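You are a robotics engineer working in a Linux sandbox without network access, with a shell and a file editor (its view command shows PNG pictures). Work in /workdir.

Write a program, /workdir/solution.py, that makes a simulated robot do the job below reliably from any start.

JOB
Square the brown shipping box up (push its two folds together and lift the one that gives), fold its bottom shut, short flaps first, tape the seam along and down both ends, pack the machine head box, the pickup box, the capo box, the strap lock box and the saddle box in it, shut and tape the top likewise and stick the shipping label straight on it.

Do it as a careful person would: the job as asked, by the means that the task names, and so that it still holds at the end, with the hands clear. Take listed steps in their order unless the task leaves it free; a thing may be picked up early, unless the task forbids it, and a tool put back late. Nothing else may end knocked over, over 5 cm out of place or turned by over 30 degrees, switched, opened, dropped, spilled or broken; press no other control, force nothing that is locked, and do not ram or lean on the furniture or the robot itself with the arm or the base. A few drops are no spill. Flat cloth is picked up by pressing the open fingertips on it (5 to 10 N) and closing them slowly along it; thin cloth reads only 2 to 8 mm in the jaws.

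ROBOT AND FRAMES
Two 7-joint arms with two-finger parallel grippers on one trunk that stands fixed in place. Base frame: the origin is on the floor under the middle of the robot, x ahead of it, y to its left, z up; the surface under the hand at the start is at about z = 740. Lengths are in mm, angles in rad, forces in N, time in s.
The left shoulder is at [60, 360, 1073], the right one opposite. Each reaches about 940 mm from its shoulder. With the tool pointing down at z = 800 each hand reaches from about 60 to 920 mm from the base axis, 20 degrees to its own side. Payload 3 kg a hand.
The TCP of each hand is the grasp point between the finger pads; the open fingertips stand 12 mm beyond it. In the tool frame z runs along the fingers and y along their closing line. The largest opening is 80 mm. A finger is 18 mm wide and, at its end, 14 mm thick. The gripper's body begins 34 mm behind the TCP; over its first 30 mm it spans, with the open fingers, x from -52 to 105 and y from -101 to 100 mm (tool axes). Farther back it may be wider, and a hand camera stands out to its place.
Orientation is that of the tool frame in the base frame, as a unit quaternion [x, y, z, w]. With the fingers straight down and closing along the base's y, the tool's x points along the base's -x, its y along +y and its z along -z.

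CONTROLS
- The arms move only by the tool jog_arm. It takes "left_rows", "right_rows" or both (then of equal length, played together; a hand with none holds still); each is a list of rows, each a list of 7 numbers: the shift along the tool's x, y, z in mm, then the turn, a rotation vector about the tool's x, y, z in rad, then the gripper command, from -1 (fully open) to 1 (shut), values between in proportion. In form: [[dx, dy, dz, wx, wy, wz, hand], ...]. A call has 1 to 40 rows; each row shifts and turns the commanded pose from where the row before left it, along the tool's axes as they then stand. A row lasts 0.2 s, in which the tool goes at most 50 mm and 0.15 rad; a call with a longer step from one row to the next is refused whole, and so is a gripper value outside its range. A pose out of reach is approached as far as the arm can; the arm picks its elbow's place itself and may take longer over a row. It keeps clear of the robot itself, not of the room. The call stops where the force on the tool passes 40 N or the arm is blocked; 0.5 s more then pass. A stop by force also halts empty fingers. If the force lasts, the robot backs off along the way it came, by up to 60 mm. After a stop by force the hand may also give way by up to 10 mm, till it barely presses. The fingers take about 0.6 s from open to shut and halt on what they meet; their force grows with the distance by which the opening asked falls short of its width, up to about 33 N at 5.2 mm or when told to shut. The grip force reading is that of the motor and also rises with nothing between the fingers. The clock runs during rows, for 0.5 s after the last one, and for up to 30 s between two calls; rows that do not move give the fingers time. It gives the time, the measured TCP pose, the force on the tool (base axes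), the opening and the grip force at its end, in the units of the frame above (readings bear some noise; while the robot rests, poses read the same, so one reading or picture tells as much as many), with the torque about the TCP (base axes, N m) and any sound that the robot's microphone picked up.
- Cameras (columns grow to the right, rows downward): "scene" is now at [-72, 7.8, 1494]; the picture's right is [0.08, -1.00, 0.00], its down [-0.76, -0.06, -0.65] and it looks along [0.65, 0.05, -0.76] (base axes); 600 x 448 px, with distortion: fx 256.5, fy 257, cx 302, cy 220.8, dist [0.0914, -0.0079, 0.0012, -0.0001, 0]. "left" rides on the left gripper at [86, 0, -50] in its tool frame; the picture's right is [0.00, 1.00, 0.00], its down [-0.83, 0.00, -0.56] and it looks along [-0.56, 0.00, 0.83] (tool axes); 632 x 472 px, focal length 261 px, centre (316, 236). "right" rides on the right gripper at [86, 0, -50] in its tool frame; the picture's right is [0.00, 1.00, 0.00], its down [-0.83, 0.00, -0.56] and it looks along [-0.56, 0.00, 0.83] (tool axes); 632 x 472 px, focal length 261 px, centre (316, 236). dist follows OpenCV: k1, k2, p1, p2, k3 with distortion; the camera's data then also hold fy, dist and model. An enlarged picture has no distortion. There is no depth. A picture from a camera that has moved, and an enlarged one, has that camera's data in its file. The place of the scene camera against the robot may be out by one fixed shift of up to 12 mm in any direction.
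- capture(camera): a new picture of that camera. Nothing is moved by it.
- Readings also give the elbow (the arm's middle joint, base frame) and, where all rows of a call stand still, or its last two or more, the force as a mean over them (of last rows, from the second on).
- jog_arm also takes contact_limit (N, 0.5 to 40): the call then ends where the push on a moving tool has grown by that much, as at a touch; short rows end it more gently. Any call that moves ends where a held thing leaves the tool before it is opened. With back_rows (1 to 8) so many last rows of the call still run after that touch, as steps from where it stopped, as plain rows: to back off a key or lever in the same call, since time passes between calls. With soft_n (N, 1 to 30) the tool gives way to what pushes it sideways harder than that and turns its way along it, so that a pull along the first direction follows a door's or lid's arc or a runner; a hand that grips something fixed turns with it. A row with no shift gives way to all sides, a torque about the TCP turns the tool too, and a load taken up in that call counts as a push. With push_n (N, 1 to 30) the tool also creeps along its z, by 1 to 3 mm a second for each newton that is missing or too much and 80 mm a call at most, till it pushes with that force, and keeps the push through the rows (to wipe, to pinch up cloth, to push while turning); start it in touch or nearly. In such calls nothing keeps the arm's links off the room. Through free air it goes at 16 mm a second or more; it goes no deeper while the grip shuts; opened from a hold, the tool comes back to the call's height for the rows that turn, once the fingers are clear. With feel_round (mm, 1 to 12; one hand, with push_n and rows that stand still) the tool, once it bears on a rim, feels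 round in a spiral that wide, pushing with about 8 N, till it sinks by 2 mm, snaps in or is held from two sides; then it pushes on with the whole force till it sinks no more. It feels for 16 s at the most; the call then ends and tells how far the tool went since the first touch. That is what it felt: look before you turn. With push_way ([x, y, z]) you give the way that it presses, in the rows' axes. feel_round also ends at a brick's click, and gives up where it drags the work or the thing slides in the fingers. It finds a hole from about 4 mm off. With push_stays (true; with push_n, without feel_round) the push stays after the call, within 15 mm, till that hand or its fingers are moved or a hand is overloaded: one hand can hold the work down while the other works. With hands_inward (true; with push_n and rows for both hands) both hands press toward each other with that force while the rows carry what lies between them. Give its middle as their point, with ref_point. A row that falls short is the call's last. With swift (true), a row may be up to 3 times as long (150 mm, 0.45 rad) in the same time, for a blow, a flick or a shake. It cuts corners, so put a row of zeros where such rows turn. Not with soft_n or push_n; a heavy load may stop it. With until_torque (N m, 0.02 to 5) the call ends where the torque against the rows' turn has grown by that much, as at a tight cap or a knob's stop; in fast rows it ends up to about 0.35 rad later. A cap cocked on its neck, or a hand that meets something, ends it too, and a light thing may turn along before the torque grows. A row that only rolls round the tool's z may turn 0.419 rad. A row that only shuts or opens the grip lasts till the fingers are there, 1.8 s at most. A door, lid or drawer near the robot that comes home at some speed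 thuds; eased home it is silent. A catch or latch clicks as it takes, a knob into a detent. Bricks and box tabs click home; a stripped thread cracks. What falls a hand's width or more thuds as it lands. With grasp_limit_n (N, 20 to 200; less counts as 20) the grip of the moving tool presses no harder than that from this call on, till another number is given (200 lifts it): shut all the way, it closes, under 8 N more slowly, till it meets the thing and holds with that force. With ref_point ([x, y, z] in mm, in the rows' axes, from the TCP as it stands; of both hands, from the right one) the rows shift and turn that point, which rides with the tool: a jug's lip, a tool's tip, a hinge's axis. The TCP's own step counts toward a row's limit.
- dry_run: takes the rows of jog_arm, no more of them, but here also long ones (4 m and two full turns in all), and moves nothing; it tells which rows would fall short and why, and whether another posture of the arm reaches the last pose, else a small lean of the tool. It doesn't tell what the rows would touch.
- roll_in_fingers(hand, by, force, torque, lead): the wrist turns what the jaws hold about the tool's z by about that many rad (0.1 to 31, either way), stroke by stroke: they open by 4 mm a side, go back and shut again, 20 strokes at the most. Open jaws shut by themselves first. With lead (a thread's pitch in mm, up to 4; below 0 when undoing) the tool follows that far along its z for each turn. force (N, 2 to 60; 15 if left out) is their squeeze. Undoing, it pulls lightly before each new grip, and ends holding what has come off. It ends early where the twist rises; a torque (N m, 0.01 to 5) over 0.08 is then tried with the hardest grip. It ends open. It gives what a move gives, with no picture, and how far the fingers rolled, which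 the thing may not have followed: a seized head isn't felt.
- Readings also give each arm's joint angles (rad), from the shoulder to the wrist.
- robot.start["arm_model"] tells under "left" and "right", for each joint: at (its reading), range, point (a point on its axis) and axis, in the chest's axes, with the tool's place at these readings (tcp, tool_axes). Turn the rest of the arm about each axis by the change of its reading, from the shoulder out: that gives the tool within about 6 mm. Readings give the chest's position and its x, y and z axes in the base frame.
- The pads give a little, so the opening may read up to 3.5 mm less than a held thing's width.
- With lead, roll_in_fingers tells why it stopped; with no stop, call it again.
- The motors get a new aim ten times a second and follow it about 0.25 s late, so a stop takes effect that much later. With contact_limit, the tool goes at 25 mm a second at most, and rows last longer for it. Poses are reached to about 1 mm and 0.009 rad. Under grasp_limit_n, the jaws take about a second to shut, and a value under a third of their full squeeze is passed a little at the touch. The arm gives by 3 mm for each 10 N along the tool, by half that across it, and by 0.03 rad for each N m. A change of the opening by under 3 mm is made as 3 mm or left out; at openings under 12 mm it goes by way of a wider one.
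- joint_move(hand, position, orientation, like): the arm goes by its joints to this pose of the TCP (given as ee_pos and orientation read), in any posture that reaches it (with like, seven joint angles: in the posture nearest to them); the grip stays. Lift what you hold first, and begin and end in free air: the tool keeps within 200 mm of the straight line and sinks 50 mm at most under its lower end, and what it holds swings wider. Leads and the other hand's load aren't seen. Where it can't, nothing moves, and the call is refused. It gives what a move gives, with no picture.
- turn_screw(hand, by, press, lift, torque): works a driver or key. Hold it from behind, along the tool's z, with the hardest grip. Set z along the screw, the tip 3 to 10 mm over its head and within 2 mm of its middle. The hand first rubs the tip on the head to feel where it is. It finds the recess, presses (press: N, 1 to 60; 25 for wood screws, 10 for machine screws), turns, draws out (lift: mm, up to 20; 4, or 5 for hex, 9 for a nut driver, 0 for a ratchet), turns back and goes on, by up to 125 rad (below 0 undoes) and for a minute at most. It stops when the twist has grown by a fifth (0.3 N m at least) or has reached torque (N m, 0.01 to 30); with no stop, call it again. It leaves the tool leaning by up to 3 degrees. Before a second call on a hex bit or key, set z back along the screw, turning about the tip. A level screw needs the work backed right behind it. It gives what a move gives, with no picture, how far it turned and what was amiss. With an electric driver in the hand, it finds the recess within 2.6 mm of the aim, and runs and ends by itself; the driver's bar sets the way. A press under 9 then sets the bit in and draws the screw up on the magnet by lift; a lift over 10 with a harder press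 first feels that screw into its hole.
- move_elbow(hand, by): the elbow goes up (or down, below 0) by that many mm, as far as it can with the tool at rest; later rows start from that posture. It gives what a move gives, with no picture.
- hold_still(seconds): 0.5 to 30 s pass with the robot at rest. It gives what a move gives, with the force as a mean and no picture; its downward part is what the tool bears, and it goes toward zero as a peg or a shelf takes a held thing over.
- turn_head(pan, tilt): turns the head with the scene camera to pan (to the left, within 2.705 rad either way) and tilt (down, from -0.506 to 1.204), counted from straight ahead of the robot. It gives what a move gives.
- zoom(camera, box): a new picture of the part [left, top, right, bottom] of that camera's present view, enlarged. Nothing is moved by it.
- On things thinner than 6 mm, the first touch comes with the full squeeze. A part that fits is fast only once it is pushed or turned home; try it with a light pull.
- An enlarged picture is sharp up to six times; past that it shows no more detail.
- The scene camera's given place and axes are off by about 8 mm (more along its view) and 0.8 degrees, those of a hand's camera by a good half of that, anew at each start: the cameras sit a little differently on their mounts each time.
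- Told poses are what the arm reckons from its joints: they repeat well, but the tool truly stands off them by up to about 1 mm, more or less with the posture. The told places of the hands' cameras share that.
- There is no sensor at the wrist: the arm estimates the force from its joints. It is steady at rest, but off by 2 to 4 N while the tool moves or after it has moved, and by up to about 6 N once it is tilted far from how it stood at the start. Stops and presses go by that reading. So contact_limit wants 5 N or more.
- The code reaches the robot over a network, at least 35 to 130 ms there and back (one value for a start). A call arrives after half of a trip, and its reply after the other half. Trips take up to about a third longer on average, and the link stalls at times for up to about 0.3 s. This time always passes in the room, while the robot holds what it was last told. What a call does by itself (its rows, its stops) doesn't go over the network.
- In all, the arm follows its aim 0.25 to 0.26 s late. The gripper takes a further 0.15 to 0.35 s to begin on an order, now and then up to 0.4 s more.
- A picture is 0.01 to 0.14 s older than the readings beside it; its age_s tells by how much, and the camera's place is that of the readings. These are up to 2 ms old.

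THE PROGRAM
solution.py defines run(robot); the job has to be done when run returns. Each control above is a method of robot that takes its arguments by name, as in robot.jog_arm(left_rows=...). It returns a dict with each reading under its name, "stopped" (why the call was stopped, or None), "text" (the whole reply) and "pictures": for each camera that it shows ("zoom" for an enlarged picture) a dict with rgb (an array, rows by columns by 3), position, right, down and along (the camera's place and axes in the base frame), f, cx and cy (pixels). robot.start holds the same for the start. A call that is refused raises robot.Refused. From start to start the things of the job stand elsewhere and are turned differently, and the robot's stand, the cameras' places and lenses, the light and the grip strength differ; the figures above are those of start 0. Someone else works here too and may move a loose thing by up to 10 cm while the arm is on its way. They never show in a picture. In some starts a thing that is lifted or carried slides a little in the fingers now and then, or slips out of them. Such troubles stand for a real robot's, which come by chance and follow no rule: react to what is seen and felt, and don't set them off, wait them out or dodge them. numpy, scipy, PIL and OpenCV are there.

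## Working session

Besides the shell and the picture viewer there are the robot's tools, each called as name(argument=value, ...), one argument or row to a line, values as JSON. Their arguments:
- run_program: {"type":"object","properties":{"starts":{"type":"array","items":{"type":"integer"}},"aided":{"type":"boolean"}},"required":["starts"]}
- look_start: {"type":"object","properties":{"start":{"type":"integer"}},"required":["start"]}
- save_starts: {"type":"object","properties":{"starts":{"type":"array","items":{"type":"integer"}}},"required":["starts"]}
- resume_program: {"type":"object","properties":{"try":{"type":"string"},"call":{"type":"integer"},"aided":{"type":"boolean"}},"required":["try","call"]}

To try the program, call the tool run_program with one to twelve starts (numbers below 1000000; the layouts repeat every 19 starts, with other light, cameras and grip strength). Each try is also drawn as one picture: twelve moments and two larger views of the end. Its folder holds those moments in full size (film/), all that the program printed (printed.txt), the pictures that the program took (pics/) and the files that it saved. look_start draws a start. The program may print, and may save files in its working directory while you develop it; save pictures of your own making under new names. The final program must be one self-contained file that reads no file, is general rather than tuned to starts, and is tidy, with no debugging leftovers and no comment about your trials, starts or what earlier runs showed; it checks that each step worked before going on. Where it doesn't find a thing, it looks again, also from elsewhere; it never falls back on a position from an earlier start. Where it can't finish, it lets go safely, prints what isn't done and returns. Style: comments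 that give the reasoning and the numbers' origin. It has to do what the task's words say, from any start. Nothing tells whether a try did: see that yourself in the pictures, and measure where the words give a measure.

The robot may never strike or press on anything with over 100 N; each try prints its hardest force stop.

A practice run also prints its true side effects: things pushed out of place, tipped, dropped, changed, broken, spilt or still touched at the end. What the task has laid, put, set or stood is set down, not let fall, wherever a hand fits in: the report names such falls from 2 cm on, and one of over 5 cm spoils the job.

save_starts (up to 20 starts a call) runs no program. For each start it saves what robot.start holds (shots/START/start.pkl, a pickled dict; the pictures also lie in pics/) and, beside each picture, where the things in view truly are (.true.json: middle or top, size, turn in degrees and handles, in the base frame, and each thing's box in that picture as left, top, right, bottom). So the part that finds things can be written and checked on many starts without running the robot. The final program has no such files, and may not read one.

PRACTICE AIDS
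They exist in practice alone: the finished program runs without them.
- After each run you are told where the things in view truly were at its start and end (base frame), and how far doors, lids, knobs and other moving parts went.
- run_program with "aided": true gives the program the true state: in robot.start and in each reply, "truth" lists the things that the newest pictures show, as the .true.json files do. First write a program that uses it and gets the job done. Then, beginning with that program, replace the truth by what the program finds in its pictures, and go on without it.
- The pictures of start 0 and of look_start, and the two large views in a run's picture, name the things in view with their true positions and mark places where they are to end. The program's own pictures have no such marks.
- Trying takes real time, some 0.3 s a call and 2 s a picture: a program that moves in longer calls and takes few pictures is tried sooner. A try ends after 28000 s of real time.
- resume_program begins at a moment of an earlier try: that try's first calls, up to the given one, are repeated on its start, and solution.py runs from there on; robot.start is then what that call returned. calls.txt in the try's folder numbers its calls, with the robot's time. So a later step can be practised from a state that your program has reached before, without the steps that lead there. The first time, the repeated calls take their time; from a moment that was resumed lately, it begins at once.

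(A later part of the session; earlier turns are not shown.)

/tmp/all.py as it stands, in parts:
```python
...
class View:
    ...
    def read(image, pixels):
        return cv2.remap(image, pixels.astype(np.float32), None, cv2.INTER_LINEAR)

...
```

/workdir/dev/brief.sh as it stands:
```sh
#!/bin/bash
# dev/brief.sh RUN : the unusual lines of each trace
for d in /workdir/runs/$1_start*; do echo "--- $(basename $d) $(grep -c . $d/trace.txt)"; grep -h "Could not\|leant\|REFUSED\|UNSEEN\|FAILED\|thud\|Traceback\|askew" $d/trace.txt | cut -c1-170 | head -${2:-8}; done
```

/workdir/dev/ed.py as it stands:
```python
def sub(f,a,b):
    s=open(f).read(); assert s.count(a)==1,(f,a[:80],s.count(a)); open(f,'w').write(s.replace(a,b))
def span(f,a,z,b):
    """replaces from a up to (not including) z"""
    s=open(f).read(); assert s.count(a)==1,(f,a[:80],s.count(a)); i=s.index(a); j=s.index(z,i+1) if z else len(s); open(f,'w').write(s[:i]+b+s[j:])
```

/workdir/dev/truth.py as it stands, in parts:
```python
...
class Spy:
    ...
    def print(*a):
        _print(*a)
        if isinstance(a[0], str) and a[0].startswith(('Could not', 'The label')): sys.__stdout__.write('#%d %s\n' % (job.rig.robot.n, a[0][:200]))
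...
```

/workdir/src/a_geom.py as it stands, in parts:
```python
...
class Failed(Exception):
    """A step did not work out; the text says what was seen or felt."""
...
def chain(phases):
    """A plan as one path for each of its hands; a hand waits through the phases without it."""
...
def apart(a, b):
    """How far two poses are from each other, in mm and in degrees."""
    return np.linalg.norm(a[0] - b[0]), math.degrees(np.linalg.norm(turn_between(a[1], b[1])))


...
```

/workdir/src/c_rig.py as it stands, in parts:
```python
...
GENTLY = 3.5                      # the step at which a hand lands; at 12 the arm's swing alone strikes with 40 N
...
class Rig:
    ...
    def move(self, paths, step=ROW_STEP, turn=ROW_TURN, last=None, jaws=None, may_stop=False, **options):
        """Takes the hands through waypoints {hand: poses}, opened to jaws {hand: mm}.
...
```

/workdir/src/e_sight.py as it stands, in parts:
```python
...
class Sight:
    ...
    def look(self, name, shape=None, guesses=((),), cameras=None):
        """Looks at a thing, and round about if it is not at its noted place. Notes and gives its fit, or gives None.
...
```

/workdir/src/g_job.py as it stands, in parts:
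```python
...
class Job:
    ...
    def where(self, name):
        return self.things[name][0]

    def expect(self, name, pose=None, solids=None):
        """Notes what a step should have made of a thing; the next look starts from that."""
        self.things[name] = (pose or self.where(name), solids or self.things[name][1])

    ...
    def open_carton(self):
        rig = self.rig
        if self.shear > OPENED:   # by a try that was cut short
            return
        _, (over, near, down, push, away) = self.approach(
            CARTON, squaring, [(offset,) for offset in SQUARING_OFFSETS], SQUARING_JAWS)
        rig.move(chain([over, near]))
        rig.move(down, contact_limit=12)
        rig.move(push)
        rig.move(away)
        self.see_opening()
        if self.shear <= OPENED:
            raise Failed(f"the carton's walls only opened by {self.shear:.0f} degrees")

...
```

run_program(
  starts=[115,116,117,118,119,120,121,122],
  aided=true,
)

```text
start 115: the program ran to its end; ended at 1225 s after 725 calls; force stops 0; side effects: none; picture: runs/120_start115/film.png
truly, at the start (base frame, mm): brown shipping box middle [463.0, 150.0, 742.0], turned -107.0 degrees; machine head box middle [660.0, 321.0, 759.0], turned 85.0 degrees; brown shipping box inside top [421.0, 163.0, 829.0], turned -107.0 degrees; pickup box middle [325.0, 374.0, 758.0], turned -93.0 degrees; capo box middle [446.0, 464.0, 754.0], turned 168.0 degrees; strap lock box middle [560.0, 340.0, 755.0], turned 90.0 degrees; saddle box middle [460.0, 362.0, 752.0], turned 95.0 degrees; shipping label middle [696.0, -353.0, 815.0], turned -79.0 degrees; brown shipping box front top flap middle [554.0, 123.0, 742.0], turned to 0.0 degrees (shut 90.0, open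 0.0); brown shipping box back top flap middle [505.0, -41.0, 752.0], turned to 0.0 degrees (shut 90.0, open 0.0); brown shipping box left top flap middle [558.0, 152.0, 749.0], turned to 0.0 degrees (shut 90.0, open 0.0); brown shipping box left bottom flap middle [385.0, 204.0, 749.0], turned to 0.0 degrees (shut 90.0, open 0.0); shipping box leaflet middle [865.0, 185.0, 873.0], turned -107.0 degrees; brown shipping box front bottom flap middle [373.0, 177.0, 742.0], turned to 0.0 degrees (shut 90.0, open 0.0); brown shipping box left wall middle [472.0, 178.0, 749.0], turned to 2.0 degrees (shut 90.0, open 0.0); brown shipping box back wall middle [414.0, -14.0, 752.0], turned to 178.0 degrees (shut 90.0, open 0.0)
truly, at the end (base frame, mm): brown shipping box middle [450.0, -33.0, 792.0], turned 132.0 degrees; machine head box middle [440.0, 78.0, 766.0], turned -138.0 degrees; brown shipping box inside top [515.0, 25.0, 748.0], turned 132.0 degrees; pickup box middle [587.0, -23.0, 765.0], turned -138.0 degrees; capo box middle [504.0, 19.0, 757.0], turned -139.0 degrees; strap lock box middle [505.0, 17.0, 786.0], turned -138.0 degrees; saddle box middle [505.0, 17.0, 814.0], turned -138.0 degrees; shipping label middle [495.0, 4.0, 845.0], turned 42.0 degrees
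truly, parts that move: brown shipping box front top flap turns from 90 (shut) to 0 (open) degrees: 0 at the start, -0.4 to 90.3 on the way, 90.2 at the end; brown shipping box back top flap turns from 90 (shut) to 0 (open) degrees: 0 at the start, -0.2 to 90.3 on the way, 90.2 at the end; brown shipping box left top flap turns from 90 (shut) to 0 (open) degrees: 0 at the start, -1.2 to 90 on the way, 89.9 at the end; brown shipping box left bottom flap turns from 90 (shut) to 0 (open) degrees: 0 at the start, 0 to 90.3 on the way, 89.7 at the end; brown shipping box front bottom flap turns from 90 (shut) to 0 (open) degrees: 0 at the start, -0.4 to 90.3 on the way, 90 at the end; brown shipping box left wall turns from 90 (shut) to 0 (open) degrees: 2 at the start, 2 to 99.6 on the way, 89.9 at the end; brown shipping box back wall turns from 90 (shut) to 0 (open) degrees: 178 at the start, 80.4 to 178 on the way, 90.1 at the end; brown shipping box back bottom flap turns from 90 (shut) to 0 (open) degrees: 0 at the start, -8.2 to 90.3 on the way, 90 at the end
survey benc 652 44 0.2 (0.93) cart [ 0.4 -0.7] -0.6 (0.99) leaf 774 213 -107.0 (0.89) tape [-1.3 -2. ] -0.0 (0.92) labe [-1.  -2.5] 0.4 (0.97) mach [0.1 1. ] -0.0 (0.89) pick [-1.9  1.6] -0.1 (0.76) capo [1.9 1.2] -0.3 (0.92) stra [0.3 1.9] -0.1 (0.88) sadd [-0.5  2.2] -0.5 (0.88)
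#385 Could not pack the pickup box: the pickup box is not in the fingers.

start 116: the program ran to its end; ended at 1081 s after 672 calls; force stops 1, the hardest at 40 N; side effects: none; picture: runs/120_start116/film.png
truly, at the start (base frame, mm): brown shipping box middle [459.0, 257.0, 742.0], turned -100.0 degrees; machine head box middle [454.0, 469.0, 759.0], turned -93.0 degrees; brown shipping box inside top [415.0, 265.0, 829.0], turned -100.0 degrees; pickup box middle [363.0, 564.0, 758.0], turned 108.0 degrees; capo box middle [572.0, 526.0, 754.0], turned 76.0 degrees; strap lock box middle [672.0, 426.0, 755.0], turned -145.0 degrees; saddle box middle [748.0, 288.0, 752.0], turned -82.0 degrees; shipping label middle [744.0, -273.0, 815.0], turned -112.0 degrees; brown shipping box back top flap middle [521.0, 71.0, 752.0], turned to 0.0 degrees (shut 90.0, open 0.0); brown shipping box back wall middle [428.0, 88.0, 752.0], turned to 178.0 degrees (shut 90.0, open 0.0); brown shipping box back bottom flap middle [335.0, 105.0, 752.0], turned to 0.0 degrees (shut 90.0, open 0.0); brown shipping box front top flap middle [551.0, 240.0, 742.0], turned to 0.0 degrees (shut 90.0, open 0.0); brown shipping box left top flap middle [553.0, 269.0, 749.0], turned to 0.0 degrees (shut 90.0, open 0.0); brown shipping box left wall middle [464.0, 285.0, 749.0], turned to 2.0 degrees (shut 90.0, open 0.0); brown shipping box left bottom flap middle [375.0, 302.0, 749.0], turned to 0.0 degrees (shut 90.0, open 0.0); brown shipping box front bottom flap middle [366.0, 274.0, 742.0], turned to 0.0 degrees (shut 90.0, open 0.0)
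truly, at the end (base frame, mm): brown shipping box middle [452.0, -13.0, 792.0], turned 135.0 degrees; machine head box middle [439.0, 97.0, 766.0], turned 46.0 degrees; pickup box middle [591.0, 4.0, 765.0], turned 45.0 degrees; capo box middle [506.0, 41.0, 757.0], turned -136.0 degrees; strap lock box middle [508.0, 40.0, 786.0], turned 45.0 degrees; saddle box middle [507.0, 39.0, 814.0], turned 45.0 degrees; shipping label middle [495.0, 27.0, 845.0], turned 44.0 degrees; brown shipping box right top flap middle [463.0, 101.0, 839.0], turned to 89.9 degrees (shut 90.0, open 0.0)
truly, parts that move: brown shipping box back top flap turns from 90 (shut) to 0 (open) degrees: 0 at the start, 0 to 90.3 on the way, 90.2 at the end; brown shipping box back wall turns from 90 (shut) to 0 (open) degrees: 178 at the start, 79.7 to 178 on the way, 90.1 at the end; brown shipping box back bottom flap turns from 90 (shut) to 0 (open) degrees: 0 at the start, -7.7 to 90.3 on the way, 90 at the end; brown shipping box front top flap turns from 90 (shut) to 0 (open) degrees: 0 at the start, -0.6 to 90.3 on the way, 90.2 at the end; brown shipping box left top flap turns from 90 (shut) to 0 (open) degrees: 0 at the start, -0.2 to 90 on the way, 89.9 at the end; brown shipping box left wall turns from 90 (shut) to 0 (open) degrees: 2 at the start, 2 to 100.3 on the way, 89.9 at the end; brown shipping box left bottom flap turns from 90 (shut) to 0 (open) degrees: 0 at the start, 0 to 91.2 on the way, 89.7 at the end; brown shipping box front bottom flap turns from 90 (shut) to 0 (open) degrees: 0 at the start, -0.1 to 90.3 on the way, 90 at the end
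survey benc 702 141 -0.5 (0.91) cart [-0.4  0.3] 0.8 (1.00) leaf 856 212 -89.9 (0.95) tape [ 1.9 -0.8] 0.1 (0.83) labe [2.8 2.3] 0.9 (0.94) mach [-1.6 -2.8] 0.5 (0.88) pick [-2.  -3.8] 0.7 (0.77) capo [-1.3 -3.3] 0.4 (0.77) stra [ 0.3 -3.8] 0.4 (0.84) sadd [-3.5 -0.4] 0.8 (0.80)
#353 Could not pack the pickup box: stopped in row 1 (left hand): the force on the tool passed its limit at 40 N (the readings are from after the stop); the commanded pose is now the measured one.

start 117: the program ran to its end; ended at 1076 s after 667 calls; force stops 0; side effects: none; picture: runs/120_start117/film.png
truly, at the start (base frame, mm): brown shipping box middle [535.0, 171.0, 742.0], turned -90.0 degrees; machine head box middle [510.0, 380.0, 759.0], turned -86.0 degrees; brown shipping box inside top [490.0, 171.0, 829.0], turned -90.0 degrees; pickup box middle [407.0, 358.0, 758.0], turned 89.0 degrees; capo box middle [626.0, 448.0, 754.0], turned -21.0 degrees; strap lock box middle [722.0, 413.0, 755.0], turned -74.0 degrees; saddle box middle [731.0, 27.0, 752.0], turned -78.0 degrees; shipping label middle [680.0, -380.0, 815.0], turned -90.0 degrees; brown shipping box back bottom flap middle [441.0, -1.0, 752.0], turned to 0.0 degrees (shut 90.0, open 0.0); brown shipping box back wall middle [535.0, -1.0, 752.0], turned to 178.0 degrees (shut 90.0, open 0.0); red tape gun middle [548.0, -216.0, 769.0], turned 2.0 degrees; brown shipping box back top flap middle [629.0, -1.0, 752.0], turned to 0.0 degrees (shut 90.0, open 0.0); brown shipping box left bottom flap middle [445.0, 200.0, 749.0], turned to 0.0 degrees (shut 90.0, open 0.0); brown shipping box left wall middle [535.0, 200.0, 749.0], turned to 2.0 degrees (shut 90.0, open 0.0); brown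 shipping box front bottom flap middle [441.0, 171.0, 742.0], turned to 0.0 degrees (shut 90.0, open 0.0); brown shipping box left top flap middle [626.0, 200.0, 749.0], turned to 0.0 degrees (shut 90.0, open 0.0)
truly, at the end (base frame, mm): brown shipping box middle [449.0, -36.0, 792.0], turned 132.0 degrees; machine head box middle [440.0, 79.0, 766.0], turned 43.0 degrees; pickup box middle [586.0, -23.0, 765.0], turned 41.0 degrees; capo box middle [503.0, 17.0, 757.0], turned 42.0 degrees; strap lock box middle [505.0, 15.0, 786.0], turned -138.0 degrees; saddle box middle [505.0, 15.0, 814.0], turned 41.0 degrees; shipping label middle [493.0, 3.0, 845.0], turned 42.0 degrees
truly, parts that move: brown shipping box back bottom flap turns from 90 (shut) to 0 (open) degrees: 0 at the start, -9.6 to 90.3 on the way, 90 at the end; brown shipping box back wall turns from 90 (shut) to 0 (open) degrees: 178 at the start, 80.1 to 178 on the way, 90.6 at the end; brown shipping box back top flap turns from 90 (shut) to 0 (open) degrees: 0 at the start, 0 to 90.3 on the way, 90.2 at the end; brown shipping box left bottom flap turns from 90 (shut) to 0 (open) degrees: 0 at the start, 0 to 90 on the way, 89.7 at the end; brown shipping box left wall turns from 90 (shut) to 0 (open) degrees: 2 at the start, 2 to 99.9 on the way, 89.4 at the end; brown shipping box front bottom flap turns from 90 (shut) to 0 (open) degrees: 0 at the start, 0 to 90.3 on the way, 90 at the end; brown shipping box left top flap turns from 90 (shut) to 0 (open) degrees: 0 at the start, -0.7 to 90 on the way, 89.9 at the end; brown shipping box front top flap turns from 90 (shut) to 0 (open) degrees: 0 at the start, -0.5 to 90.3 on the way, 90.2 at the end
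survey benc 752 44 -0.1 (0.95) cart [ 1.  -0.1] 0.1 (0.99) leaf 875 130 -90.1 (0.95) tape [-0.8 -2.4] 0.0 (0.83) labe [ 1.3 -2.5] 0.2 (0.91) mach [-0.  0.] -0.1 (0.90) pick [ 0.2 -0.4] 0.0 (0.73) capo [-0.3  0.1] 0.1 (0.89) stra [ 0.2 -0.1] -1.1 (0.87) sadd [1.2 0.7] 0.5 (0.76)

start 118: the program ran to its end; ended at 1066 s after 640 calls; force stops 0; side effects: none; picture: runs/120_start118/film.png
truly, at the start (base frame, mm): brown shipping box middle [535.0, 171.0, 742.0], turned -90.0 degrees; machine head box middle [512.0, 434.0, 759.0], turned 79.0 degrees; brown shipping box inside top [490.0, 171.0, 829.0], turned -90.0 degrees; pickup box middle [399.0, 355.0, 758.0], turned 1.0 degrees; capo box middle [590.0, 375.0, 754.0], turned -92.0 degrees; strap lock box middle [669.0, 386.0, 755.0], turned -107.0 degrees; saddle box middle [809.0, 172.0, 752.0], turned -24.0 degrees; shipping label middle [680.0, -380.0, 815.0], turned -90.0 degrees; brown shipping box back top flap middle [629.0, -1.0, 752.0], turned to 0.0 degrees (shut 90.0, open 0.0); brown shipping box back wall middle [535.0, -1.0, 752.0], turned to 178.0 degrees (shut 90.0, open 0.0); brown shipping box left bottom flap middle [445.0, 200.0, 749.0], turned to 0.0 degrees (shut 90.0, open 0.0); red tape gun middle [549.0, -216.0, 769.0], turned 2.0 degrees; brown shipping box front bottom flap middle [441.0, 171.0, 742.0], turned to 0.0 degrees (shut 90.0, open 0.0); brown shipping box left wall middle [535.0, 200.0, 749.0], turned to 2.0 degrees (shut 90.0, open 0.0); brown shipping box front top flap middle [629.0, 171.0, 742.0], turned to 0.0 degrees (shut 90.0, open 0.0); brown shipping box back bottom flap middle [441.0, -1.0, 752.0], turned to 0.0 degrees (shut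 90.0, open 0.0)
truly, at the end (base frame, mm): brown shipping box middle [450.0, -31.0, 792.0], turned 131.0 degrees; machine head box middle [443.0, 83.0, 766.0], turned -139.0 degrees; brown shipping box inside top [516.0, 27.0, 748.0], turned 131.0 degrees; pickup box middle [590.0, -19.0, 765.0], turned 41.0 degrees; capo box middle [505.0, 20.0, 757.0], turned 41.0 degrees; strap lock box middle [506.0, 18.0, 786.0], turned 41.0 degrees; shipping label middle [497.0, 8.0, 845.0], turned 41.0 degrees
truly, parts that move: brown shipping box back top flap turns from 90 (shut) to 0 (open) degrees: 0 at the start, -0.3 to 90.3 on the way, 90.2 at the end; brown shipping box back wall turns from 90 (shut) to 0 (open) degrees: 178 at the start, 80.6 to 178 on the way, 90.2 at the end; brown shipping box left bottom flap turns from 90 (shut) to 0 (open) degrees: 0 at the start, 0 to 90.3 on the way, 89.7 at the end; brown shipping box front bottom flap turns from 90 (shut) to 0 (open) degrees: 0 at the start, 0 to 90.3 on the way, 90 at the end; brown shipping box left wall turns from 90 (shut) to 0 (open) degrees: 2 at the start, 2 to 99.4 on the way, 89.8 at the end; brown shipping box front top flap turns from 90 (shut) to 0 (open) degrees: 0 at the start, -0.6 to 90.3 on the way, 90.2 at the end; brown shipping box back bottom flap turns from 90 (shut) to 0 (open) degrees: 0 at the start, -9 to 90.3 on the way, 90 at the end; brown shipping box left top flap turns from 90 (shut) to 0 (open) degrees: 0 at the start, -1.3 to 90 on the way, 89.9 at the end
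survey benc 752 42 0.0 (0.96) cart [-0.7 -0.5] -0.0 (1.00) leaf 876 129 -90.0 (0.97) tape [-1.7 -0.9] -0.1 (0.83) labe [-0.5 -1.1] 0.1 (0.89) mach [-1.8 -0.3] -0.1 (0.76) pick [ 0.5 -2.3] -0.7 (0.74) capo [-1.4  0.3] -0.3 (0.80) stra [-1.2  0.1] -0.4 (0.82) sadd [-0.6  0.9] -1.1 (0.75)

start 119: the program ran to its end; ended at 1074 s after 691 calls; force stops 0; side effects: none; picture: runs/120_start119/film.png
truly, at the start (base frame, mm): machine head box middle [466.0, 446.0, 759.0], turned 77.0 degrees; brown shipping box inside top [503.0, 169.0, 829.0], turned -111.0 degrees; pickup box middle [367.0, 376.0, 758.0], turned -101.0 degrees; capo box middle [723.0, 410.0, 754.0], turned -135.0 degrees; strap lock box middle [613.0, 436.0, 755.0], turned -180.0 degrees; saddle box middle [783.0, 246.0, 752.0], turned 165.0 degrees; shipping label middle [750.0, -375.0, 815.0], turned -52.0 degrees; brown shipping box back wall middle [484.0, -7.0, 752.0], turned to 178.0 degrees (shut 90.0, open 0.0); brown shipping box back top flap middle [572.0, -41.0, 752.0], turned to 0.0 degrees (shut 90.0, open 0.0); brown shipping box back bottom flap middle [396.0, 26.0, 752.0], turned to 0.0 degrees (shut 90.0, open 0.0); red tape gun middle [602.0, -175.0, 769.0], turned -2.0 degrees; brown shipping box left bottom flap middle [471.0, 213.0, 749.0], turned to 0.0 degrees (shut 90.0, open 0.0); brown shipping box front bottom flap middle [457.0, 187.0, 742.0], turned to 0.0 degrees (shut 90.0, open 0.0); brown shipping box front top flap middle [633.0, 120.0, 742.0], turned to 0.0 degrees (shut 90.0, open 0.0); brown shipping box left wall middle [555.0, 181.0, 749.0], turned to 2.0 degrees (shut 90.0, open 0.0); brown shipping box left top flap middle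 [640.0, 149.0, 749.0], turned to 0.0 degrees (shut 90.0, open 0.0)
truly, at the end (base frame, mm): brown shipping box middle [453.0, -32.0, 792.0], turned 131.0 degrees; machine head box middle [449.0, 82.0, 766.0], turned -139.0 degrees; brown shipping box inside top [520.0, 26.0, 748.0], turned 131.0 degrees; pickup box middle [593.0, -23.0, 765.0], turned -140.0 degrees; capo box middle [510.0, 19.0, 757.0], turned 41.0 degrees; strap lock box middle [511.0, 16.0, 786.0], turned 40.0 degrees; saddle box middle [512.0, 16.0, 814.0], turned -140.0 degrees; shipping label middle [499.0, 9.0, 845.0], turned 40.0 degrees
truly, parts that move: brown shipping box back wall turns from 90 (shut) to 0 (open) degrees: 178 at the start, 80.2 to 178 on the way, 90.1 at the end; brown shipping box back top flap turns from 90 (shut) to 0 (open) degrees: 0 at the start, -0.4 to 90.3 on the way, 90.2 at the end; brown shipping box back bottom flap turns from 90 (shut) to 0 (open) degrees: 0 at the start, -8.8 to 90.3 on the way, 90 at the end; brown shipping box left bottom flap turns from 90 (shut) to 0 (open) degrees: 0 at the start, 0 to 91 on the way, 89.7 at the end; brown shipping box front bottom flap turns from 90 (shut) to 0 (open) degrees: 0 at the start, -0.1 to 90.3 on the way, 90 at the end; brown shipping box front top flap turns from 90 (shut) to 0 (open) degrees: 0 at the start, -0.6 to 90.3 on the way, 90.2 at the end; brown shipping box left wall turns from 90 (shut) to 0 (open) degrees: 2 at the start, 2 to 99.8 on the way, 89.9 at the end; brown shipping box left top flap turns from 90 (shut) to 0 (open) degrees: 0 at the start, -1.3 to 90 on the way, 89.9 at the end
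survey benc 701 40 -0.5 (0.92) cart [-0.7  0.3] 0.2 (0.99) leaf 884 211 -89.0 (0.99) tape [2.1 0.4] -0.2 (0.90) labe [ 3.6 -1.8] 0.2 (0.89) mach [-1.2 -2.8] 0.4 (0.89) pick [-0.5 -1.9] 0.4 (0.66) capo [-1.6 -3.3] 0.8 (0.75) stra [ 1.7 -3.2] -0.7 (0.81) sadd [-0.7  3.3] -0.1 (0.81)
#398 Could not pack the capo box: the capo box is not in the fingers.

start 120: the program ran to its end; ended at 1030 s after 654 calls; force stops 0; side effects: none; picture: runs/120_start120/film.png
truly, at the start (base frame, mm): brown shipping box middle [535.0, 171.0, 742.0], turned -90.0 degrees; machine head box middle [726.0, 376.0, 759.0], turned -90.0 degrees; brown shipping box inside top [490.0, 171.0, 829.0], turned -90.0 degrees; pickup box middle [411.0, 440.0, 758.0], turned -83.0 degrees; capo box middle [594.0, 447.0, 754.0], turned -87.0 degrees; strap lock box middle [798.0, 248.0, 755.0], turned -62.0 degrees; saddle box middle [821.0, 36.0, 752.0], turned -68.0 degrees; shipping label middle [680.0, -380.0, 815.0], turned -90.0 degrees; brown shipping box back wall middle [535.0, -1.0, 752.0], turned to 178.0 degrees (shut 90.0, open 0.0); brown shipping box left bottom flap middle [445.0, 200.0, 749.0], turned to 0.0 degrees (shut 90.0, open 0.0); brown shipping box back bottom flap middle [441.0, -1.0, 752.0], turned to 0.0 degrees (shut 90.0, open 0.0); brown shipping box back top flap middle [629.0, -1.0, 752.0], turned to 0.0 degrees (shut 90.0, open 0.0); brown shipping box left wall middle [535.0, 200.0, 749.0], turned to 2.0 degrees (shut 90.0, open 0.0); brown shipping box front bottom flap middle [441.0, 171.0, 742.0], turned to 0.0 degrees (shut 90.0, open 0.0); red tape gun middle [549.0, -216.0, 769.0], turned 2.0 degrees; brown shipping box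 left top flap middle [625.0, 200.0, 749.0], turned to 0.0 degrees (shut 90.0, open 0.0)
truly, at the end (base frame, mm): brown shipping box middle [449.0, -30.0, 792.0], turned 132.0 degrees; machine head box middle [442.0, 85.0, 766.0], turned 42.0 degrees; brown shipping box inside top [514.0, 29.0, 748.0], turned 132.0 degrees; pickup box middle [589.0, -17.0, 765.0], turned -138.0 degrees; capo box middle [503.0, 24.0, 757.0], turned 42.0 degrees; strap lock box middle [505.0, 24.0, 786.0], turned -138.0 degrees; saddle box middle [505.0, 22.0, 814.0], turned 42.0 degrees; shipping label middle [496.0, 8.0, 845.0], turned 43.0 degrees
truly, parts that move: brown shipping box back wall turns from 90 (shut) to 0 (open) degrees: 178 at the start, 84.1 to 178 on the way, 90.2 at the end; brown shipping box left bottom flap turns from 90 (shut) to 0 (open) degrees: 0 at the start, -0.4 to 91.1 on the way, 89.7 at the end; brown shipping box back bottom flap turns from 90 (shut) to 0 (open) degrees: 0 at the start, -9.4 to 90.3 on the way, 90 at the end; brown shipping box back top flap turns from 90 (shut) to 0 (open) degrees: 0 at the start, -0.4 to 90.3 on the way, 90.2 at the end; brown shipping box left wall turns from 90 (shut) to 0 (open) degrees: 2 at the start, 2 to 95.9 on the way, 89.8 at the end; brown shipping box front bottom flap turns from 90 (shut) to 0 (open) degrees: 0 at the start, 0 to 90.3 on the way, 90 at the end; brown shipping box left top flap turns from 90 (shut) to 0 (open) degrees: 0 at the start, -1.2 to 90 on the way, 89.9 at the end; brown shipping box front top flap turns from 90 (shut) to 0 (open) degrees: 0 at the start, -0.8 to 90.3 on the way, 90.2 at the end
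survey benc 753 44 0.0 (0.94) cart [ 0.6 -1.2] -0.0 (1.00) leaf 877 131 -90.0 (0.97) tape [-2.4 -2.3] -0.1 (0.91) labe [-1.3 -2.3] 0.0 (0.90) mach [-0.3 -0.3] -0.2 (0.90) pick [-1.  -0.5] 0.4 (0.72) capo [-0.7  0. ] -0.5 (0.80) stra [0.1 0.5] 0.4 (0.89) sadd [ 0.7 -1.1] -0.0 (0.80)

start 121: the program ran to its end; ended at 997 s after 650 calls; force stops 0; side effects: none; picture: runs/120_start121/film.png
truly, at the start (base frame, mm): brown shipping box middle [535.0, 171.0, 742.0], turned -90.0 degrees; machine head box middle [717.0, 415.0, 759.0], turned 73.0 degrees; brown shipping box inside top [490.0, 171.0, 829.0], turned -90.0 degrees; pickup box middle [402.0, 385.0, 758.0], turned 135.0 degrees; capo box middle [596.0, 448.0, 754.0], turned -57.0 degrees; strap lock box middle [803.0, 151.0, 755.0], turned 128.0 degrees; saddle box middle [788.0, -21.0, 752.0], turned -13.0 degrees; shipping label middle [680.0, -380.0, 815.0], turned -90.0 degrees; brown shipping box back bottom flap middle [441.0, -1.0, 752.0], turned to 0.0 degrees (shut 90.0, open 0.0); brown shipping box back wall middle [535.0, -1.0, 752.0], turned to 178.0 degrees (shut 90.0, open 0.0); red tape gun middle [548.0, -216.0, 769.0], turned 2.0 degrees; brown shipping box left wall middle [535.0, 200.0, 749.0], turned to 2.0 degrees (shut 90.0, open 0.0); brown shipping box left top flap middle [626.0, 200.0, 749.0], turned to 0.0 degrees (shut 90.0, open 0.0); brown shipping box back top flap middle [629.0, -1.0, 752.0], turned to 0.0 degrees (shut 90.0, open 0.0); brown shipping box left bottom flap middle [445.0, 200.0, 749.0], turned to 0.0 degrees (shut 90.0, open 0.0); brown shipping box front top flap middle [629.0, 171.0, 742.0], turned to 0.0 degrees (shut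 90.0, open 0.0)
truly, at the end (base frame, mm): brown shipping box middle [447.0, -33.0, 792.0], turned 131.0 degrees; machine head box middle [439.0, 79.0, 766.0], turned -139.0 degrees; pickup box middle [549.0, -56.0, 765.0], turned -139.0 degrees; capo box middle [500.0, 17.0, 757.0], turned 41.0 degrees; strap lock box middle [503.0, 17.0, 786.0], turned -138.0 degrees; saddle box middle [502.0, 17.0, 814.0], turned 41.0 degrees; shipping label middle [491.0, 5.0, 845.0], turned 42.0 degrees
truly, parts that move: brown shipping box back bottom flap turns from 90 (shut) to 0 (open) degrees: 0 at the start, -8.6 to 90.3 on the way, 90 at the end; brown shipping box back wall turns from 90 (shut) to 0 (open) degrees: 178 at the start, 80.4 to 178 on the way, 90.7 at the end; brown shipping box left wall turns from 90 (shut) to 0 (open) degrees: 2 at the start, 2 to 99.6 on the way, 89.3 at the end; brown shipping box left top flap turns from 90 (shut) to 0 (open) degrees: 0 at the start, -1 to 90 on the way, 89.9 at the end; brown shipping box back top flap turns from 90 (shut) to 0 (open) degrees: 0 at the start, 0 to 90.3 on the way, 90.2 at the end; brown shipping box left bottom flap turns from 90 (shut) to 0 (open) degrees: 0 at the start, 0 to 91.1 on the way, 89.7 at the end; brown shipping box front top flap turns from 90 (shut) to 0 (open) degrees: 0 at the start, -0.7 to 90.3 on the way, 90.2 at the end; brown shipping box front bottom flap turns from 90 (shut) to 0 (open) degrees: 0 at the start, -0.3 to 90.3 on the way, 90 at the end
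survey benc 752 41 0.1 (0.97) cart [-1.5  0.3] -0.1 (1.00) leaf 875 129 -89.8 (0.96) tape [-0.5 -0.1] -0.1 (0.89) labe [-0.5 -0.2] -0.0 (0.83) mach [-2.5  1.4] -0.2 (0.83) pick [-1.6  3.1] 0.3 (0.68) capo [-1.7  2.8] 0.4 (0.78) stra [-0.2  1. ] -0.8 (0.92) sadd [0.3 1. ] -0.4 (0.75)

start 122: the program ran to its end; ended at 1083 s after 683 calls; force stops 0; side effects: none; picture: runs/120_start122/film.png
truly, at the start (base frame, mm): brown shipping box middle [435.0, 171.0, 742.0], turned -90.0 degrees; machine head box middle [410.0, 380.0, 759.0], turned -86.0 degrees; brown shipping box inside top [390.0, 171.0, 829.0], turned -90.0 degrees; pickup box middle [304.0, 435.0, 758.0], turned 163.0 degrees; capo box middle [490.0, 375.0, 754.0], turned -92.0 degrees; strap lock box middle [706.0, 172.0, 755.0], turned -102.0 degrees; saddle box middle [669.0, 288.0, 752.0], turned 158.0 degrees; shipping label middle [580.0, -380.0, 815.0], turned -90.0 degrees; brown shipping box back top flap middle [529.0, -1.0, 752.0], turned to 0.0 degrees (shut 90.0, open 0.0); brown shipping box back wall middle [435.0, -1.0, 752.0], turned to 178.0 degrees (shut 90.0, open 0.0); brown shipping box back bottom flap middle [341.0, -1.0, 752.0], turned to 0.0 degrees (shut 90.0, open 0.0); brown shipping box front top flap middle [529.0, 171.0, 742.0], turned to 0.0 degrees (shut 90.0, open 0.0); brown shipping box left top flap middle [525.0, 200.0, 749.0], turned to 0.0 degrees (shut 90.0, open 0.0); brown shipping box left wall middle [435.0, 200.0, 749.0], turned to 2.0 degrees (shut 90.0, open 0.0); brown shipping box front bottom flap middle [341.0, 171.0, 742.0], turned to 0.0 degrees (shut 90.0, open 0.0); brown shipping box left bottom flap middle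 [345.0, 200.0, 749.0], turned to 0.0 degrees (shut 90.0, open 0.0)
truly, at the end (base frame, mm): brown shipping box middle [450.0, -34.0, 792.0], turned 132.0 degrees; machine head box middle [466.0, 102.0, 766.0], turned -137.0 degrees; brown shipping box inside top [515.0, 25.0, 748.0], turned 132.0 degrees; pickup box middle [588.0, -22.0, 765.0], turned 42.0 degrees; capo box middle [505.0, 20.0, 757.0], turned 42.0 degrees; strap lock box middle [506.0, 18.0, 786.0], turned -138.0 degrees; saddle box middle [506.0, 17.0, 814.0], turned -138.0 degrees; shipping label middle [495.0, 6.0, 845.0], turned 42.0 degrees
truly, parts that move: brown shipping box back top flap turns from 90 (shut) to 0 (open) degrees: 0 at the start, -0.3 to 90.3 on the way, 90.2 at the end; brown shipping box back wall turns from 90 (shut) to 0 (open) degrees: 178 at the start, 80.7 to 178 on the way, 90.3 at the end; brown shipping box back bottom flap turns from 90 (shut) to 0 (open) degrees: 0 at the start, -9.5 to 90.3 on the way, 90 at the end; brown shipping box front top flap turns from 90 (shut) to 0 (open) degrees: 0 at the start, -0.8 to 90.3 on the way, 90.2 at the end; brown shipping box left top flap turns from 90 (shut) to 0 (open) degrees: 0 at the start, -1.3 to 90 on the way, 89.9 at the end; brown shipping box left wall turns from 90 (shut) to 0 (open) degrees: 2 at the start, 2 to 99.3 on the way, 89.7 at the end; brown shipping box front bottom flap turns from 90 (shut) to 0 (open) degrees: 0 at the start, 0 to 90.3 on the way, 90 at the end; brown shipping box left bottom flap turns from 90 (shut) to 0 (open) degrees: 0 at the start, -0.2 to 90.5 on the way, 89.7 at the end
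survey benc 652 44 -0.1 (0.99) cart [1.  0.1] 0.2 (1.00) leaf 775 130 -90.3 (0.98) tape [-0.2 -2.6] 0.1 (0.89) labe [ 1.8 -2.5] 0.3 (0.90) mach [ 0.1 -0.4] -0.1 (0.73) pick [-0.7 -0.1] -0.3 (0.74) capo [ 0.2 -0. ] -0.3 (0.67) stra [0.2 0.7] 0.2 (0.93) sadd [-0.1  0.1] 0.3 (0.83)
#526 Could not tape its top: stopped in row 5 (right hand): the held thing left the tool; the commanded pose is now the measured one.
```

```bash
cd /workdir; dev/brief.sh 120 4 | cut -c1-140; for s in 115 116 119; do echo "=== $s"; grep -B8 -A7 "^Could not" runs/120_start$s/trace.txt | cut -c1-170; done
```

```text
--- 120_start115 453
   REFUSED joint_move it found no way there; nothing moved
   REFUSED joint_move it found no way there; nothing moved
   REFUSED joint_move it found no way there; nothing moved
Could not pack the pickup box: the pickup box is not in the fingers.
--- 120_start116 418
   REFUSED joint_move it found no way there; nothing moved
Could not pack the pickup box: stopped in row 1 (left hand): the force on the tool passed its limit at 40 N (the readings are from after the
   REFUSED joint_move it found no way there; nothing moved
   REFUSED joint_move it found no way there; nothing moved
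--- 120_start117 411
   REFUSED joint_move it found no way there; nothing moved
--- 120_start118 394
   REFUSED joint_move it found no way there; nothing moved
   REFUSED joint_move it found no way there; nothing moved
--- 120_start119 423
Could not pack the capo box: the capo box is not in the fingers.
   REFUSED joint_move it found no way there; nothing moved
--- 120_start120 408
   REFUSED joint_move it found no way there; nothing moved
   REFUSED joint_move it found no way there; nothing moved
--- 120_start121 396
   REFUSED joint_move it found no way there; nothing moved
   REFUSED joint_move it found no way there; nothing moved
--- 120_start122 414
   REFUSED joint_move it found no way there; nothing moved
   REFUSED joint_move it found no way there; nothing moved
   REFUSED joint_move it found no way there; nothing moved
   REFUSED joint_move it found no way there; nothing moved
=== 115
   612 #367 move(away, step=25)                l F[2.1 1.6 0.2] d[-0.6  0.5  0.2] T0.03 w50.1
== step 10 at call 367, clock 612, real 1378: pack the pickup box
   plan ('right', 1, 30, 0) 1.5
   627 #379 key = self.ready({key: within(befo r F[0.8 0.3 0.6] d[ 0.5 -0.4 -0.4] T0.23 w78.2
   look #382 pickup box slr share 0.74 of 624 moved [-2.1  0.2] 0.4  ERR [0.8 0.5] -0.1  4s
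   630 #383 move(chain([over, near]))          r F[ 0.3  1.2 -0.3] d[ 0.6 -0.  -0.6] T-0.04 w78.2
   632 #384 move(down, contact_limit=8)        r F[-0.1 -0.8  1.9] d[ 0.8 -0.3  0. ] T0.16 w78.2
   635 #385 in_line = take({hand: box.width},  r F[-0.1 -0.8  1.8] d[ 0.9 -0.3  0.4] T0.16 w0.0
Could not pack the pickup box: the pickup box is not in the fingers.
   639 #387 self.grip({hand: min(80, self.open r F[ 0.  -0.8  1.8] d[ 0.9 -0.3  0.4] T0.17 w20.0
   640 #388 self.move({hand: [shifted(self.aim r F[-0.1 -0.2  0.6] d[ 0.4 -0.  -0.8] T0.08 w20.0
   look #394 pickup box s share 0.81 of 312 moved [-81.5  34.5] -0.0  ERR [-1.6  1.7] 1.0  1s
   plan ('left', -1, 30, -20) 0.7
   posture off by 0.15
   680 #403 key = self.ready({key: within(befo l F[ 4.3  1.3 -1.7] d[-0.1  0.  -0.1] T-0.01 w78.1
   look #405 pickup box sl share 0.74 of 420 moved [-1.   0.2] 0.9  ERR [-0.5  1.5] 0.0  3s
=== 116
   552 #338 move(away, step=25)                l F[ 0.8 -2.1 -0.1] d[-0.7 -1.2  0.5] T0.24 w50.4
== step 10 at call 338, clock 552, real 1366: pack the pickup box
   plan ('left', 1, 0, 0) 0.9
   565 #349 key = self.ready({key: within(befo l F[ 0.6 -0.9  0. ] d[ 0.1 -0.4  0.8] T0.13 w78.5
   look #351 pickup box sl share 0.89 of 276 moved [-1.9 -3.9] 0.2  ERR [0.6 0.2] 0.7  2s
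   567 #352 move(chain([over, near]))          l F[ 1.4 -0.4 -0.5] d[-0.4 -0.3  0.3] T0.09 w78.5
   NOTE #353 jog_arm ['stopped in row 1 (left hand): the force on the tool passed its limit at 40 N (the readings are from after the stop); the commanded pose is now the 
   568 #353 move(down, contact_limit=8)        l F[ 1.4 -1.   1.9] d[0. 0. 0.] T0.25 w78.4
Could not pack the pickup box: stopped in row 1 (left hand): the force on the tool passed its limit at 40 N (the readings are from after the stop); the commanded pose is 
   572 #355 self.grip({hand: min(80, self.open l F[ 1.4 -0.9  0.7] d[-0.2  0.8  0.1] T0.23 w78.5
   573 #356 self.move({hand: [shifted(self.aim l F[ 0.7 -0.4 -0.4] d[-0.2  0.6 -1.1] T0.11 w78.5
   look #362 pickup box s share 0.77 of 276 moved [-2.5 54.7] -1.1  ERR [-2.7 -2.5] 0.9  1s
   plan ('left', 1, 15, 0) 1.5
   elbow #370 {'hand': 'left', 'by': -15.389086210248706} [-1.913, -1.166, 1.635, 2.601, 1.253, 0.97, 0.593] [236.0, 112.0, 1193.1] [1.4, -2.5, 1.7]
   591 #371 key = self.ready({key: within(befo l F[ 1.4 -2.5  1.8] d[-0.1  0.3 -0.4] T0.33 w78.5
   look #373 pickup box sl share 0.87 of 366 moved [-4.1 -2.4] -0.2  ERR [ 1.5 -0.1] 1.0  2s
=== 119
== step 11 at call 382, clock 593, real 1277: pack the capo box
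   plan ('left', 1, 0, 0) 1.5
   elbow #391 {'hand': 'left', 'by': -10.703106514637284} [0.782, 1.087, -1.162, 1.614, 1.066, 1.189, 0.152] [323.0, 206.2, 1191.0] [1.3, -0.6, -0.4]
   602 #392 key = self.ready({key: within(befo l F[ 1.3 -0.7 -0.5] d[0.2 0.3 0. ] T0.08 w70.0
   look #395 capo box slr share 0.93 of 270 moved [ 0.5 -4.1] -0.2  ERR [-1.3  0.9] 0.5  3s
   604 #396 move(chain([over, near]))          l F[ 1.1 -0.9 -0.9] d[ 0.2 -0.5  0. ] T0.16 w70.0
   606 #397 move(down, contact_limit=8)        l F[ 0.9 -1.1  0.3] d[ 0.3 -0.1  0.2] T0.14 w70.0
   610 #398 in_line = take({hand: box.width},  l F[ 0.9 -1.1  0.2] d[ 0.4 -0.1  0.4] T0.13 w0.0
Could not pack the capo box: the capo box is not in the fingers.
   613 #400 self.grip({hand: min(80, self.open l F[ 0.9 -1.2  0.3] d[ 0.4 -0.1  0.4] T0.16 w20.0
   614 #401 self.move({hand: [shifted(self.aim l F[ 1.3 -0.1 -1.3] d[ 0.1 -0.4  0.1] T0.24 w20.0
   look #408 capo box s share 0.72 of 324 moved [50.7 45. ] -0.2  ERR [-2.9 -2.7] 0.7  1s
   plan ('left', 1, 0, 0) 1.5
   632 #414 key = self.ready({key: within(befo l F[ 2.1 -0.4 -0.8] d[-0.  -0.2  0.2] T0.09 w69.7
   look #417 capo box slr share 0.93 of 588 moved [-1.3 -3.1] 0.5  ERR [-1.6  0.5] 0.2  3s
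   634 #418 move(chain([over, near]))          l F[ 0.8 -1.3 -0.7] d[-0.3  0.3  1.3] T0.12 w69.7
```

```bash
cd /workdir; PYTHONPATH=dev python3 - <<'E'
from ed import *
sub('src/g_job.py', '''        rig.move(chain([over, near]))
        rig.move(down, contact_limit=8)
        in_line''', '''        rig.move(chain([over, near]))
        aimed_at = self.where(name)
        if self.sight.look(name) and apart(aimed_at, self.where(name))[0] > 15:   # a finger would come down on it
            raise Failed(f"the {name} has been moved")
        self.expect(name, aimed_at)
        rig.move(down, step=GENTLY, contact_limit=8)
        in_line''')
E
sed -n 40,160p src/a_geom.py; awk 'length > 125 {print FILENAME": "FNR": "length}' src/*.py; python3 -m pyflakes --version 2>/dev/null
```

```text
def wrap(deg, period=360.0):
    return (deg + period / 2) % period - period / 2


def heading(v):
    return math.degrees(math.atan2(v[1], v[0]))


def slope(deg):
    """The direction that rises by deg from x."""
    return np.array([cos(deg), 0.0, sin(deg)])


def rot(axis, deg):
    return Rotation.from_rotvec(unit(axis) * math.radians(deg)).as_matrix()


def frame(z, x):
    """The rotation whose z axis is z and whose x axis comes nearest to x."""
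    z = unit(z)
    x = unit(np.asarray(x, float) - z * np.dot(x, z))
    return np.column_stack([x, np.cross(z, x), z])


def turn_between(R0, R1):
    """The turn from R0 to R1 as a rotation vector in R0's axes (rad)."""
    return Rotation.from_matrix(R0.T @ R1).as_rotvec()


def compose(a, b):
    return a[0] + a[1] @ b[0], a[1] @ b[1]


def inverse(a):
    return -a[1].T @ a[0], a[1].T


def place(pose, points):
    """Points given in a pose's frame, in the base frame."""
    return np.asarray(points, float) @ pose[1].T + pose[0]


def local(pose, points):
    return (np.asarray(points, float) - pose[0]) @ pose[1]


def spot(point, yaw=0.0):
    """An upright pose."""
    return np.asarray(point, float), rot(Z, yaw)


class Afresh(dict):
    """A phase that the left arm goes to by its joints, in whatever posture suits the phases after it."""


def within(base, phases):
    """A plan given in the frame base, in the base frame. A plan is a list of phases {hand: poses}."""
    return [type(phase)({hand: [compose(base, pose) for pose in poses] for hand, poses in phase.items()})
            for phase in phases]


def chain(phases):
    """A plan as one path for each of its hands; a hand waits through the phases without it."""
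    paths = {}
    for hand in HANDS:
        own = [phase[hand] for phase in phases if hand in phase]
        for phase in phases if own else []:
            path = paths.setdefault(hand, [])
            path += phase.get(hand) or (path[-1:] or own[0][:1]) * len(next(iter(phase.values())))
    return paths


def apart(a, b):
    """How far two poses are from each other, in mm and in degrees."""
    return np.linalg.norm(a[0] - b[0]), math.degrees(np.linalg.norm(turn_between(a[1], b[1])))


def shifted(pose, by):
    return pose[0] + by, pose[1]


def tool_at(point, R, feature):
    """The tool pose that brings a point of the hand (tool axes) to a point of the room."""
    return np.asarray(point, float) - R @ np.asarray(feature, float), R


def between(a, b, share):
    turn = Rotation.from_rotvec(turn_between(a[1], b[1]) * share).as_matrix()
    return a[0] + (b[0] - a[0]) * share, a[1] @ turn


def densify(paths, step, turn, last=None):
    """Cuts the legs of equally long paths into pieces of at most step mm (last, on the last leg) and turn rad.

    Returns the poses after each piece, and for each the index of the waypoint it leads to.
    """
    out, legs = {hand: [] for hand in paths}, []
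    count = len(next(iter(paths.values())))
    for k in range(1, count):
        n = max(max(np.linalg.norm(p[k][0] - p[k - 1][0]) / (last if last and k == count - 1 else step),
                    np.linalg.norm(turn_between(p[k - 1][1], p[k][1])) / turn) for p in paths.values())
        n = max(1, math.ceil(n - 1e-6))
        legs += [k] * n
        for hand, p in paths.items():
            out[hand] += [between(p[k - 1], p[k], (i + 1) / n) for i in range(n)]
    return out, legs


def steps(a, b, size):
    """Values from a to b, both included, at most size apart."""
    return np.linspace(a, b, max(1, math.ceil(abs(b - a) / size)) + 1)


def grid(middle, reach, size=20):
    """Points at one height round a middle, at most size apart."""
    return np.array([middle + [x, y, 0] for x in steps(-reach, reach, size) for y in steps(-reach, reach, size)])

src/b_arm.py: 61: 128
src/e_sight.py: 178: 130
src/e_sight.py: 180: 129
src/e_sight.py: 201: 133
src/e_sight.py: 375: 131
src/e_sight.py: 388: 127
src/f_moves.py: 27: 130
src/f_moves.py: 131: 128
src/f_moves.py: 238: 128
src/g_job.py: 158: 131
src/g_job.py: 256: 130
```

```bash
cd /workdir; PYTHONPATH=dev python3 - <<'E'
from ed import *
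sub('src/g_job.py', '''        self.expect(name, aimed_at)
''', '')
E
cat src/*.py > /tmp/all.py; python3 - <<'E'
import ast, re, collections
s = open('/tmp/all.py').read(); t = ast.parse(s)
names = set()
for n in ast.walk(t):
    if isinstance(n, (ast.FunctionDef, ast.ClassDef)): names.add(n.name)
    if isinstance(n, ast.Name) and isinstance(n.ctx, ast.Store): names.add(n.id)
    if isinstance(n, ast.Attribute) and isinstance(n.ctx, ast.Store): names.add(n.attr)
    if isinstance(n, ast.alias): names.add(n.name)
loads = collections.Counter([n.id for n in ast.walk(t) if isinstance(n, ast.Name) and isinstance(n.ctx, ast.Load)] + [n.attr for n in ast.walk(t) if isinstance(n, ast.Attribute) and isinstance(n.ctx, ast.Load)])
print(sorted(n for n in names if not loads[n]))
for f in ast.walk(t):
    if isinstance(f, ast.FunctionDef):
        used = {n.id for n in ast.walk(f) if isinstance(n, ast.Name) and isinstance(n.ctx, ast.Load)}
        un = [a.arg for a in f.args.args if a.arg not in used and a.arg != 'self'] + sorted({n.id for n in ast.walk(f) if isinstance(n, ast.Name) and isinstance(n.ctx, ast.Store) and n.id not in used and n.id != '_'})
        if un: print(f.name, un)
E
awk 'length > 120 {print FILENAME":"FNR": "$0}' src/*.py | cut -c5-
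```

```text
['BLADE', 'FINGER_THICK', 'GUN_HALF', '_', 'numpy']
b_arm.py:61:         """One least-motion step of the postures Q towards a pose; also how far off they were, and the Jacobians, transposed."""
c_rig.py:144:         """With the tool at rest, takes an elbow to its height in the posture goal, if that way is steep enough to tell."""
e_sight.py:151:             line = self.read(self.rgb, pixels[:, None] + (found[:, None] + steps(-3, 3, 0.5))[..., None] * normals[:, None])
e_sight.py:178:                     planes = np.cross(np.insert(pixels[k] + off[:, None] * normals[k] - view.centre, 2, view.f, axis=1), along[k])
e_sight.py:180:                     rows.append(np.column_stack([[[m, v, spacing]] * k.sum(), first + part[k], clear, scale[k], own[k], planes]))
e_sight.py:201:             weights = clear * rows[:, 2] / 40 / error ** 2 / (1 + (miss + slopes @ change) ** 2 / (tolerance ** 2 + error ** 2)) ** 2
e_sight.py:227:             own = grid(np.zeros(3), *((0.95, 0.22) if solid.half.max() > 200 else (0.85, 0.43 if len(solids) < 6 else 0.85)))
e_sight.py:229:             own = place(solid.pose, np.roll(own, (2 if solid.round else np.argmin(solid.half)) + 1, axis=1) * solid.half)
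e_sight.py:375:         for hand, x, y, yaw in (("left", 620, 250, 0), ("right", 620, -150, 0), ("left", 720, 150, -90), ("right", 720, -100, 90)):
e_sight.py:388:         """Brings the record of the loose things up to date, as far as the head sees them; tells whether one has been moved."""
f_moves.py:27:         gap = max(0, BOARD * sin(shear - 6) - 0.5, *((x * sin(shear) - z * cos(shear) + BOARD) / sin(shear) for x, _, z in block))
f_moves.py:131:             {"left": [compose((left_crease, rot(Y, angle)), shifted(held, -left_crease)) for angle in steps(0, FIRST_BEND, 6)]},
f_moves.py:175:     return [Afresh(left=[holder(rim, x, 100, 60, Y, lean)]), {"left": [holder(rim, x, 66, h, Y, lean) for h in (10, -9)]}]
f_moves.py:184: PRISING = 3.6   # degrees that the handle has turned for each mm by which it prises the jaws open: the pads bear over 15 mm
f_moves.py:191: # The tape sticks from about 4 N on. These overlaps make 7 N on a wall, or as much as the jaws bear, and 10 N on the top.
f_moves.py:238:     return [{"right": [pose]} for pose in (shifted(grip, 130 * Z), shifted(grip, 40 * Z), grip, there, shifted(there, 130 * Z))]
f_moves.py:356:     return [{"left": [pin(70, 110)], "right": [held(hanging, 50, 70)]}, {"right": [held(hanging, 50, 8)]}, {"right": laid},
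g_job.py:152:             best = max(best, (pose, self.reserve_at(pose, rim, best[1] + 0.05)), key=lambda b: b[1] - 0.06 * (b is not best))
g_job.py:158:         return 9 if self.shear > OPENED else self.reserve(CARTON, [squaring(offset) for offset in SQUARING_OFFSETS], SQUARING_JAWS)
g_job.py:169:                 gaps = [self.room.gaps(place(pose, s.pose[0] + s.edges(20)[0]), 0, [BENCH, TAPE_GUN]).min() for s in GUN]
g_job.py:208:         gap = min(self.things[name][1][0].gaps(local(self.where(name), work[0] + 10 * Z)) for work in self.work.values())
g_job.py:256:         self.shear, = self.sight.find(CARTON, lambda shear: standing_carton(rim, shear), [(guess,), (guess - 15,), (guess + 15,)])
g_job.py:261:             CARTON, lambda *sides: overbending(rim, self.shear, beyond, compose(inverse(self.where(CARTON)), work), sides),
g_job.py:308:         """Draws the end that the left hand holds sideways till the walls are square; the other end stays by its friction.
g_job.py:324:         return min(self.sight.find(CARTON, lambda *angles: standing_carton(rim, upper=(*expected[:2], *angles)), guesses))
g_job.py:355:             TAPE_GUN, lambda *key: dragging_gun(compose(inverse(self.where(TAPE_GUN)), goal), *key), keys, {"right": 50})
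g_job.py:427:                     rig.move({"right": [shifted(stop, by * carton[1] @ way) for by in (-10, -10, deeper, deeper)]}, step=14)
g_job.py:436:                 marks += re.sub(r"\++", "+", "".join("+|"[sound == "snap"] for sound in re.findall("rip|snap", rig.heard)))
g_job.py:525:         self.sight.face("left" if point[1] > 0 else "right", point, np.clip(heading(self.where(CARTON)[0] - point), -90, 90))
g_job.py:567:         _, (over, near, down, *pinch, peel) = self.approach(SHIPPING_LABEL, peeling, [(side,)], {"right": PEELING_JAWS[0]})
```

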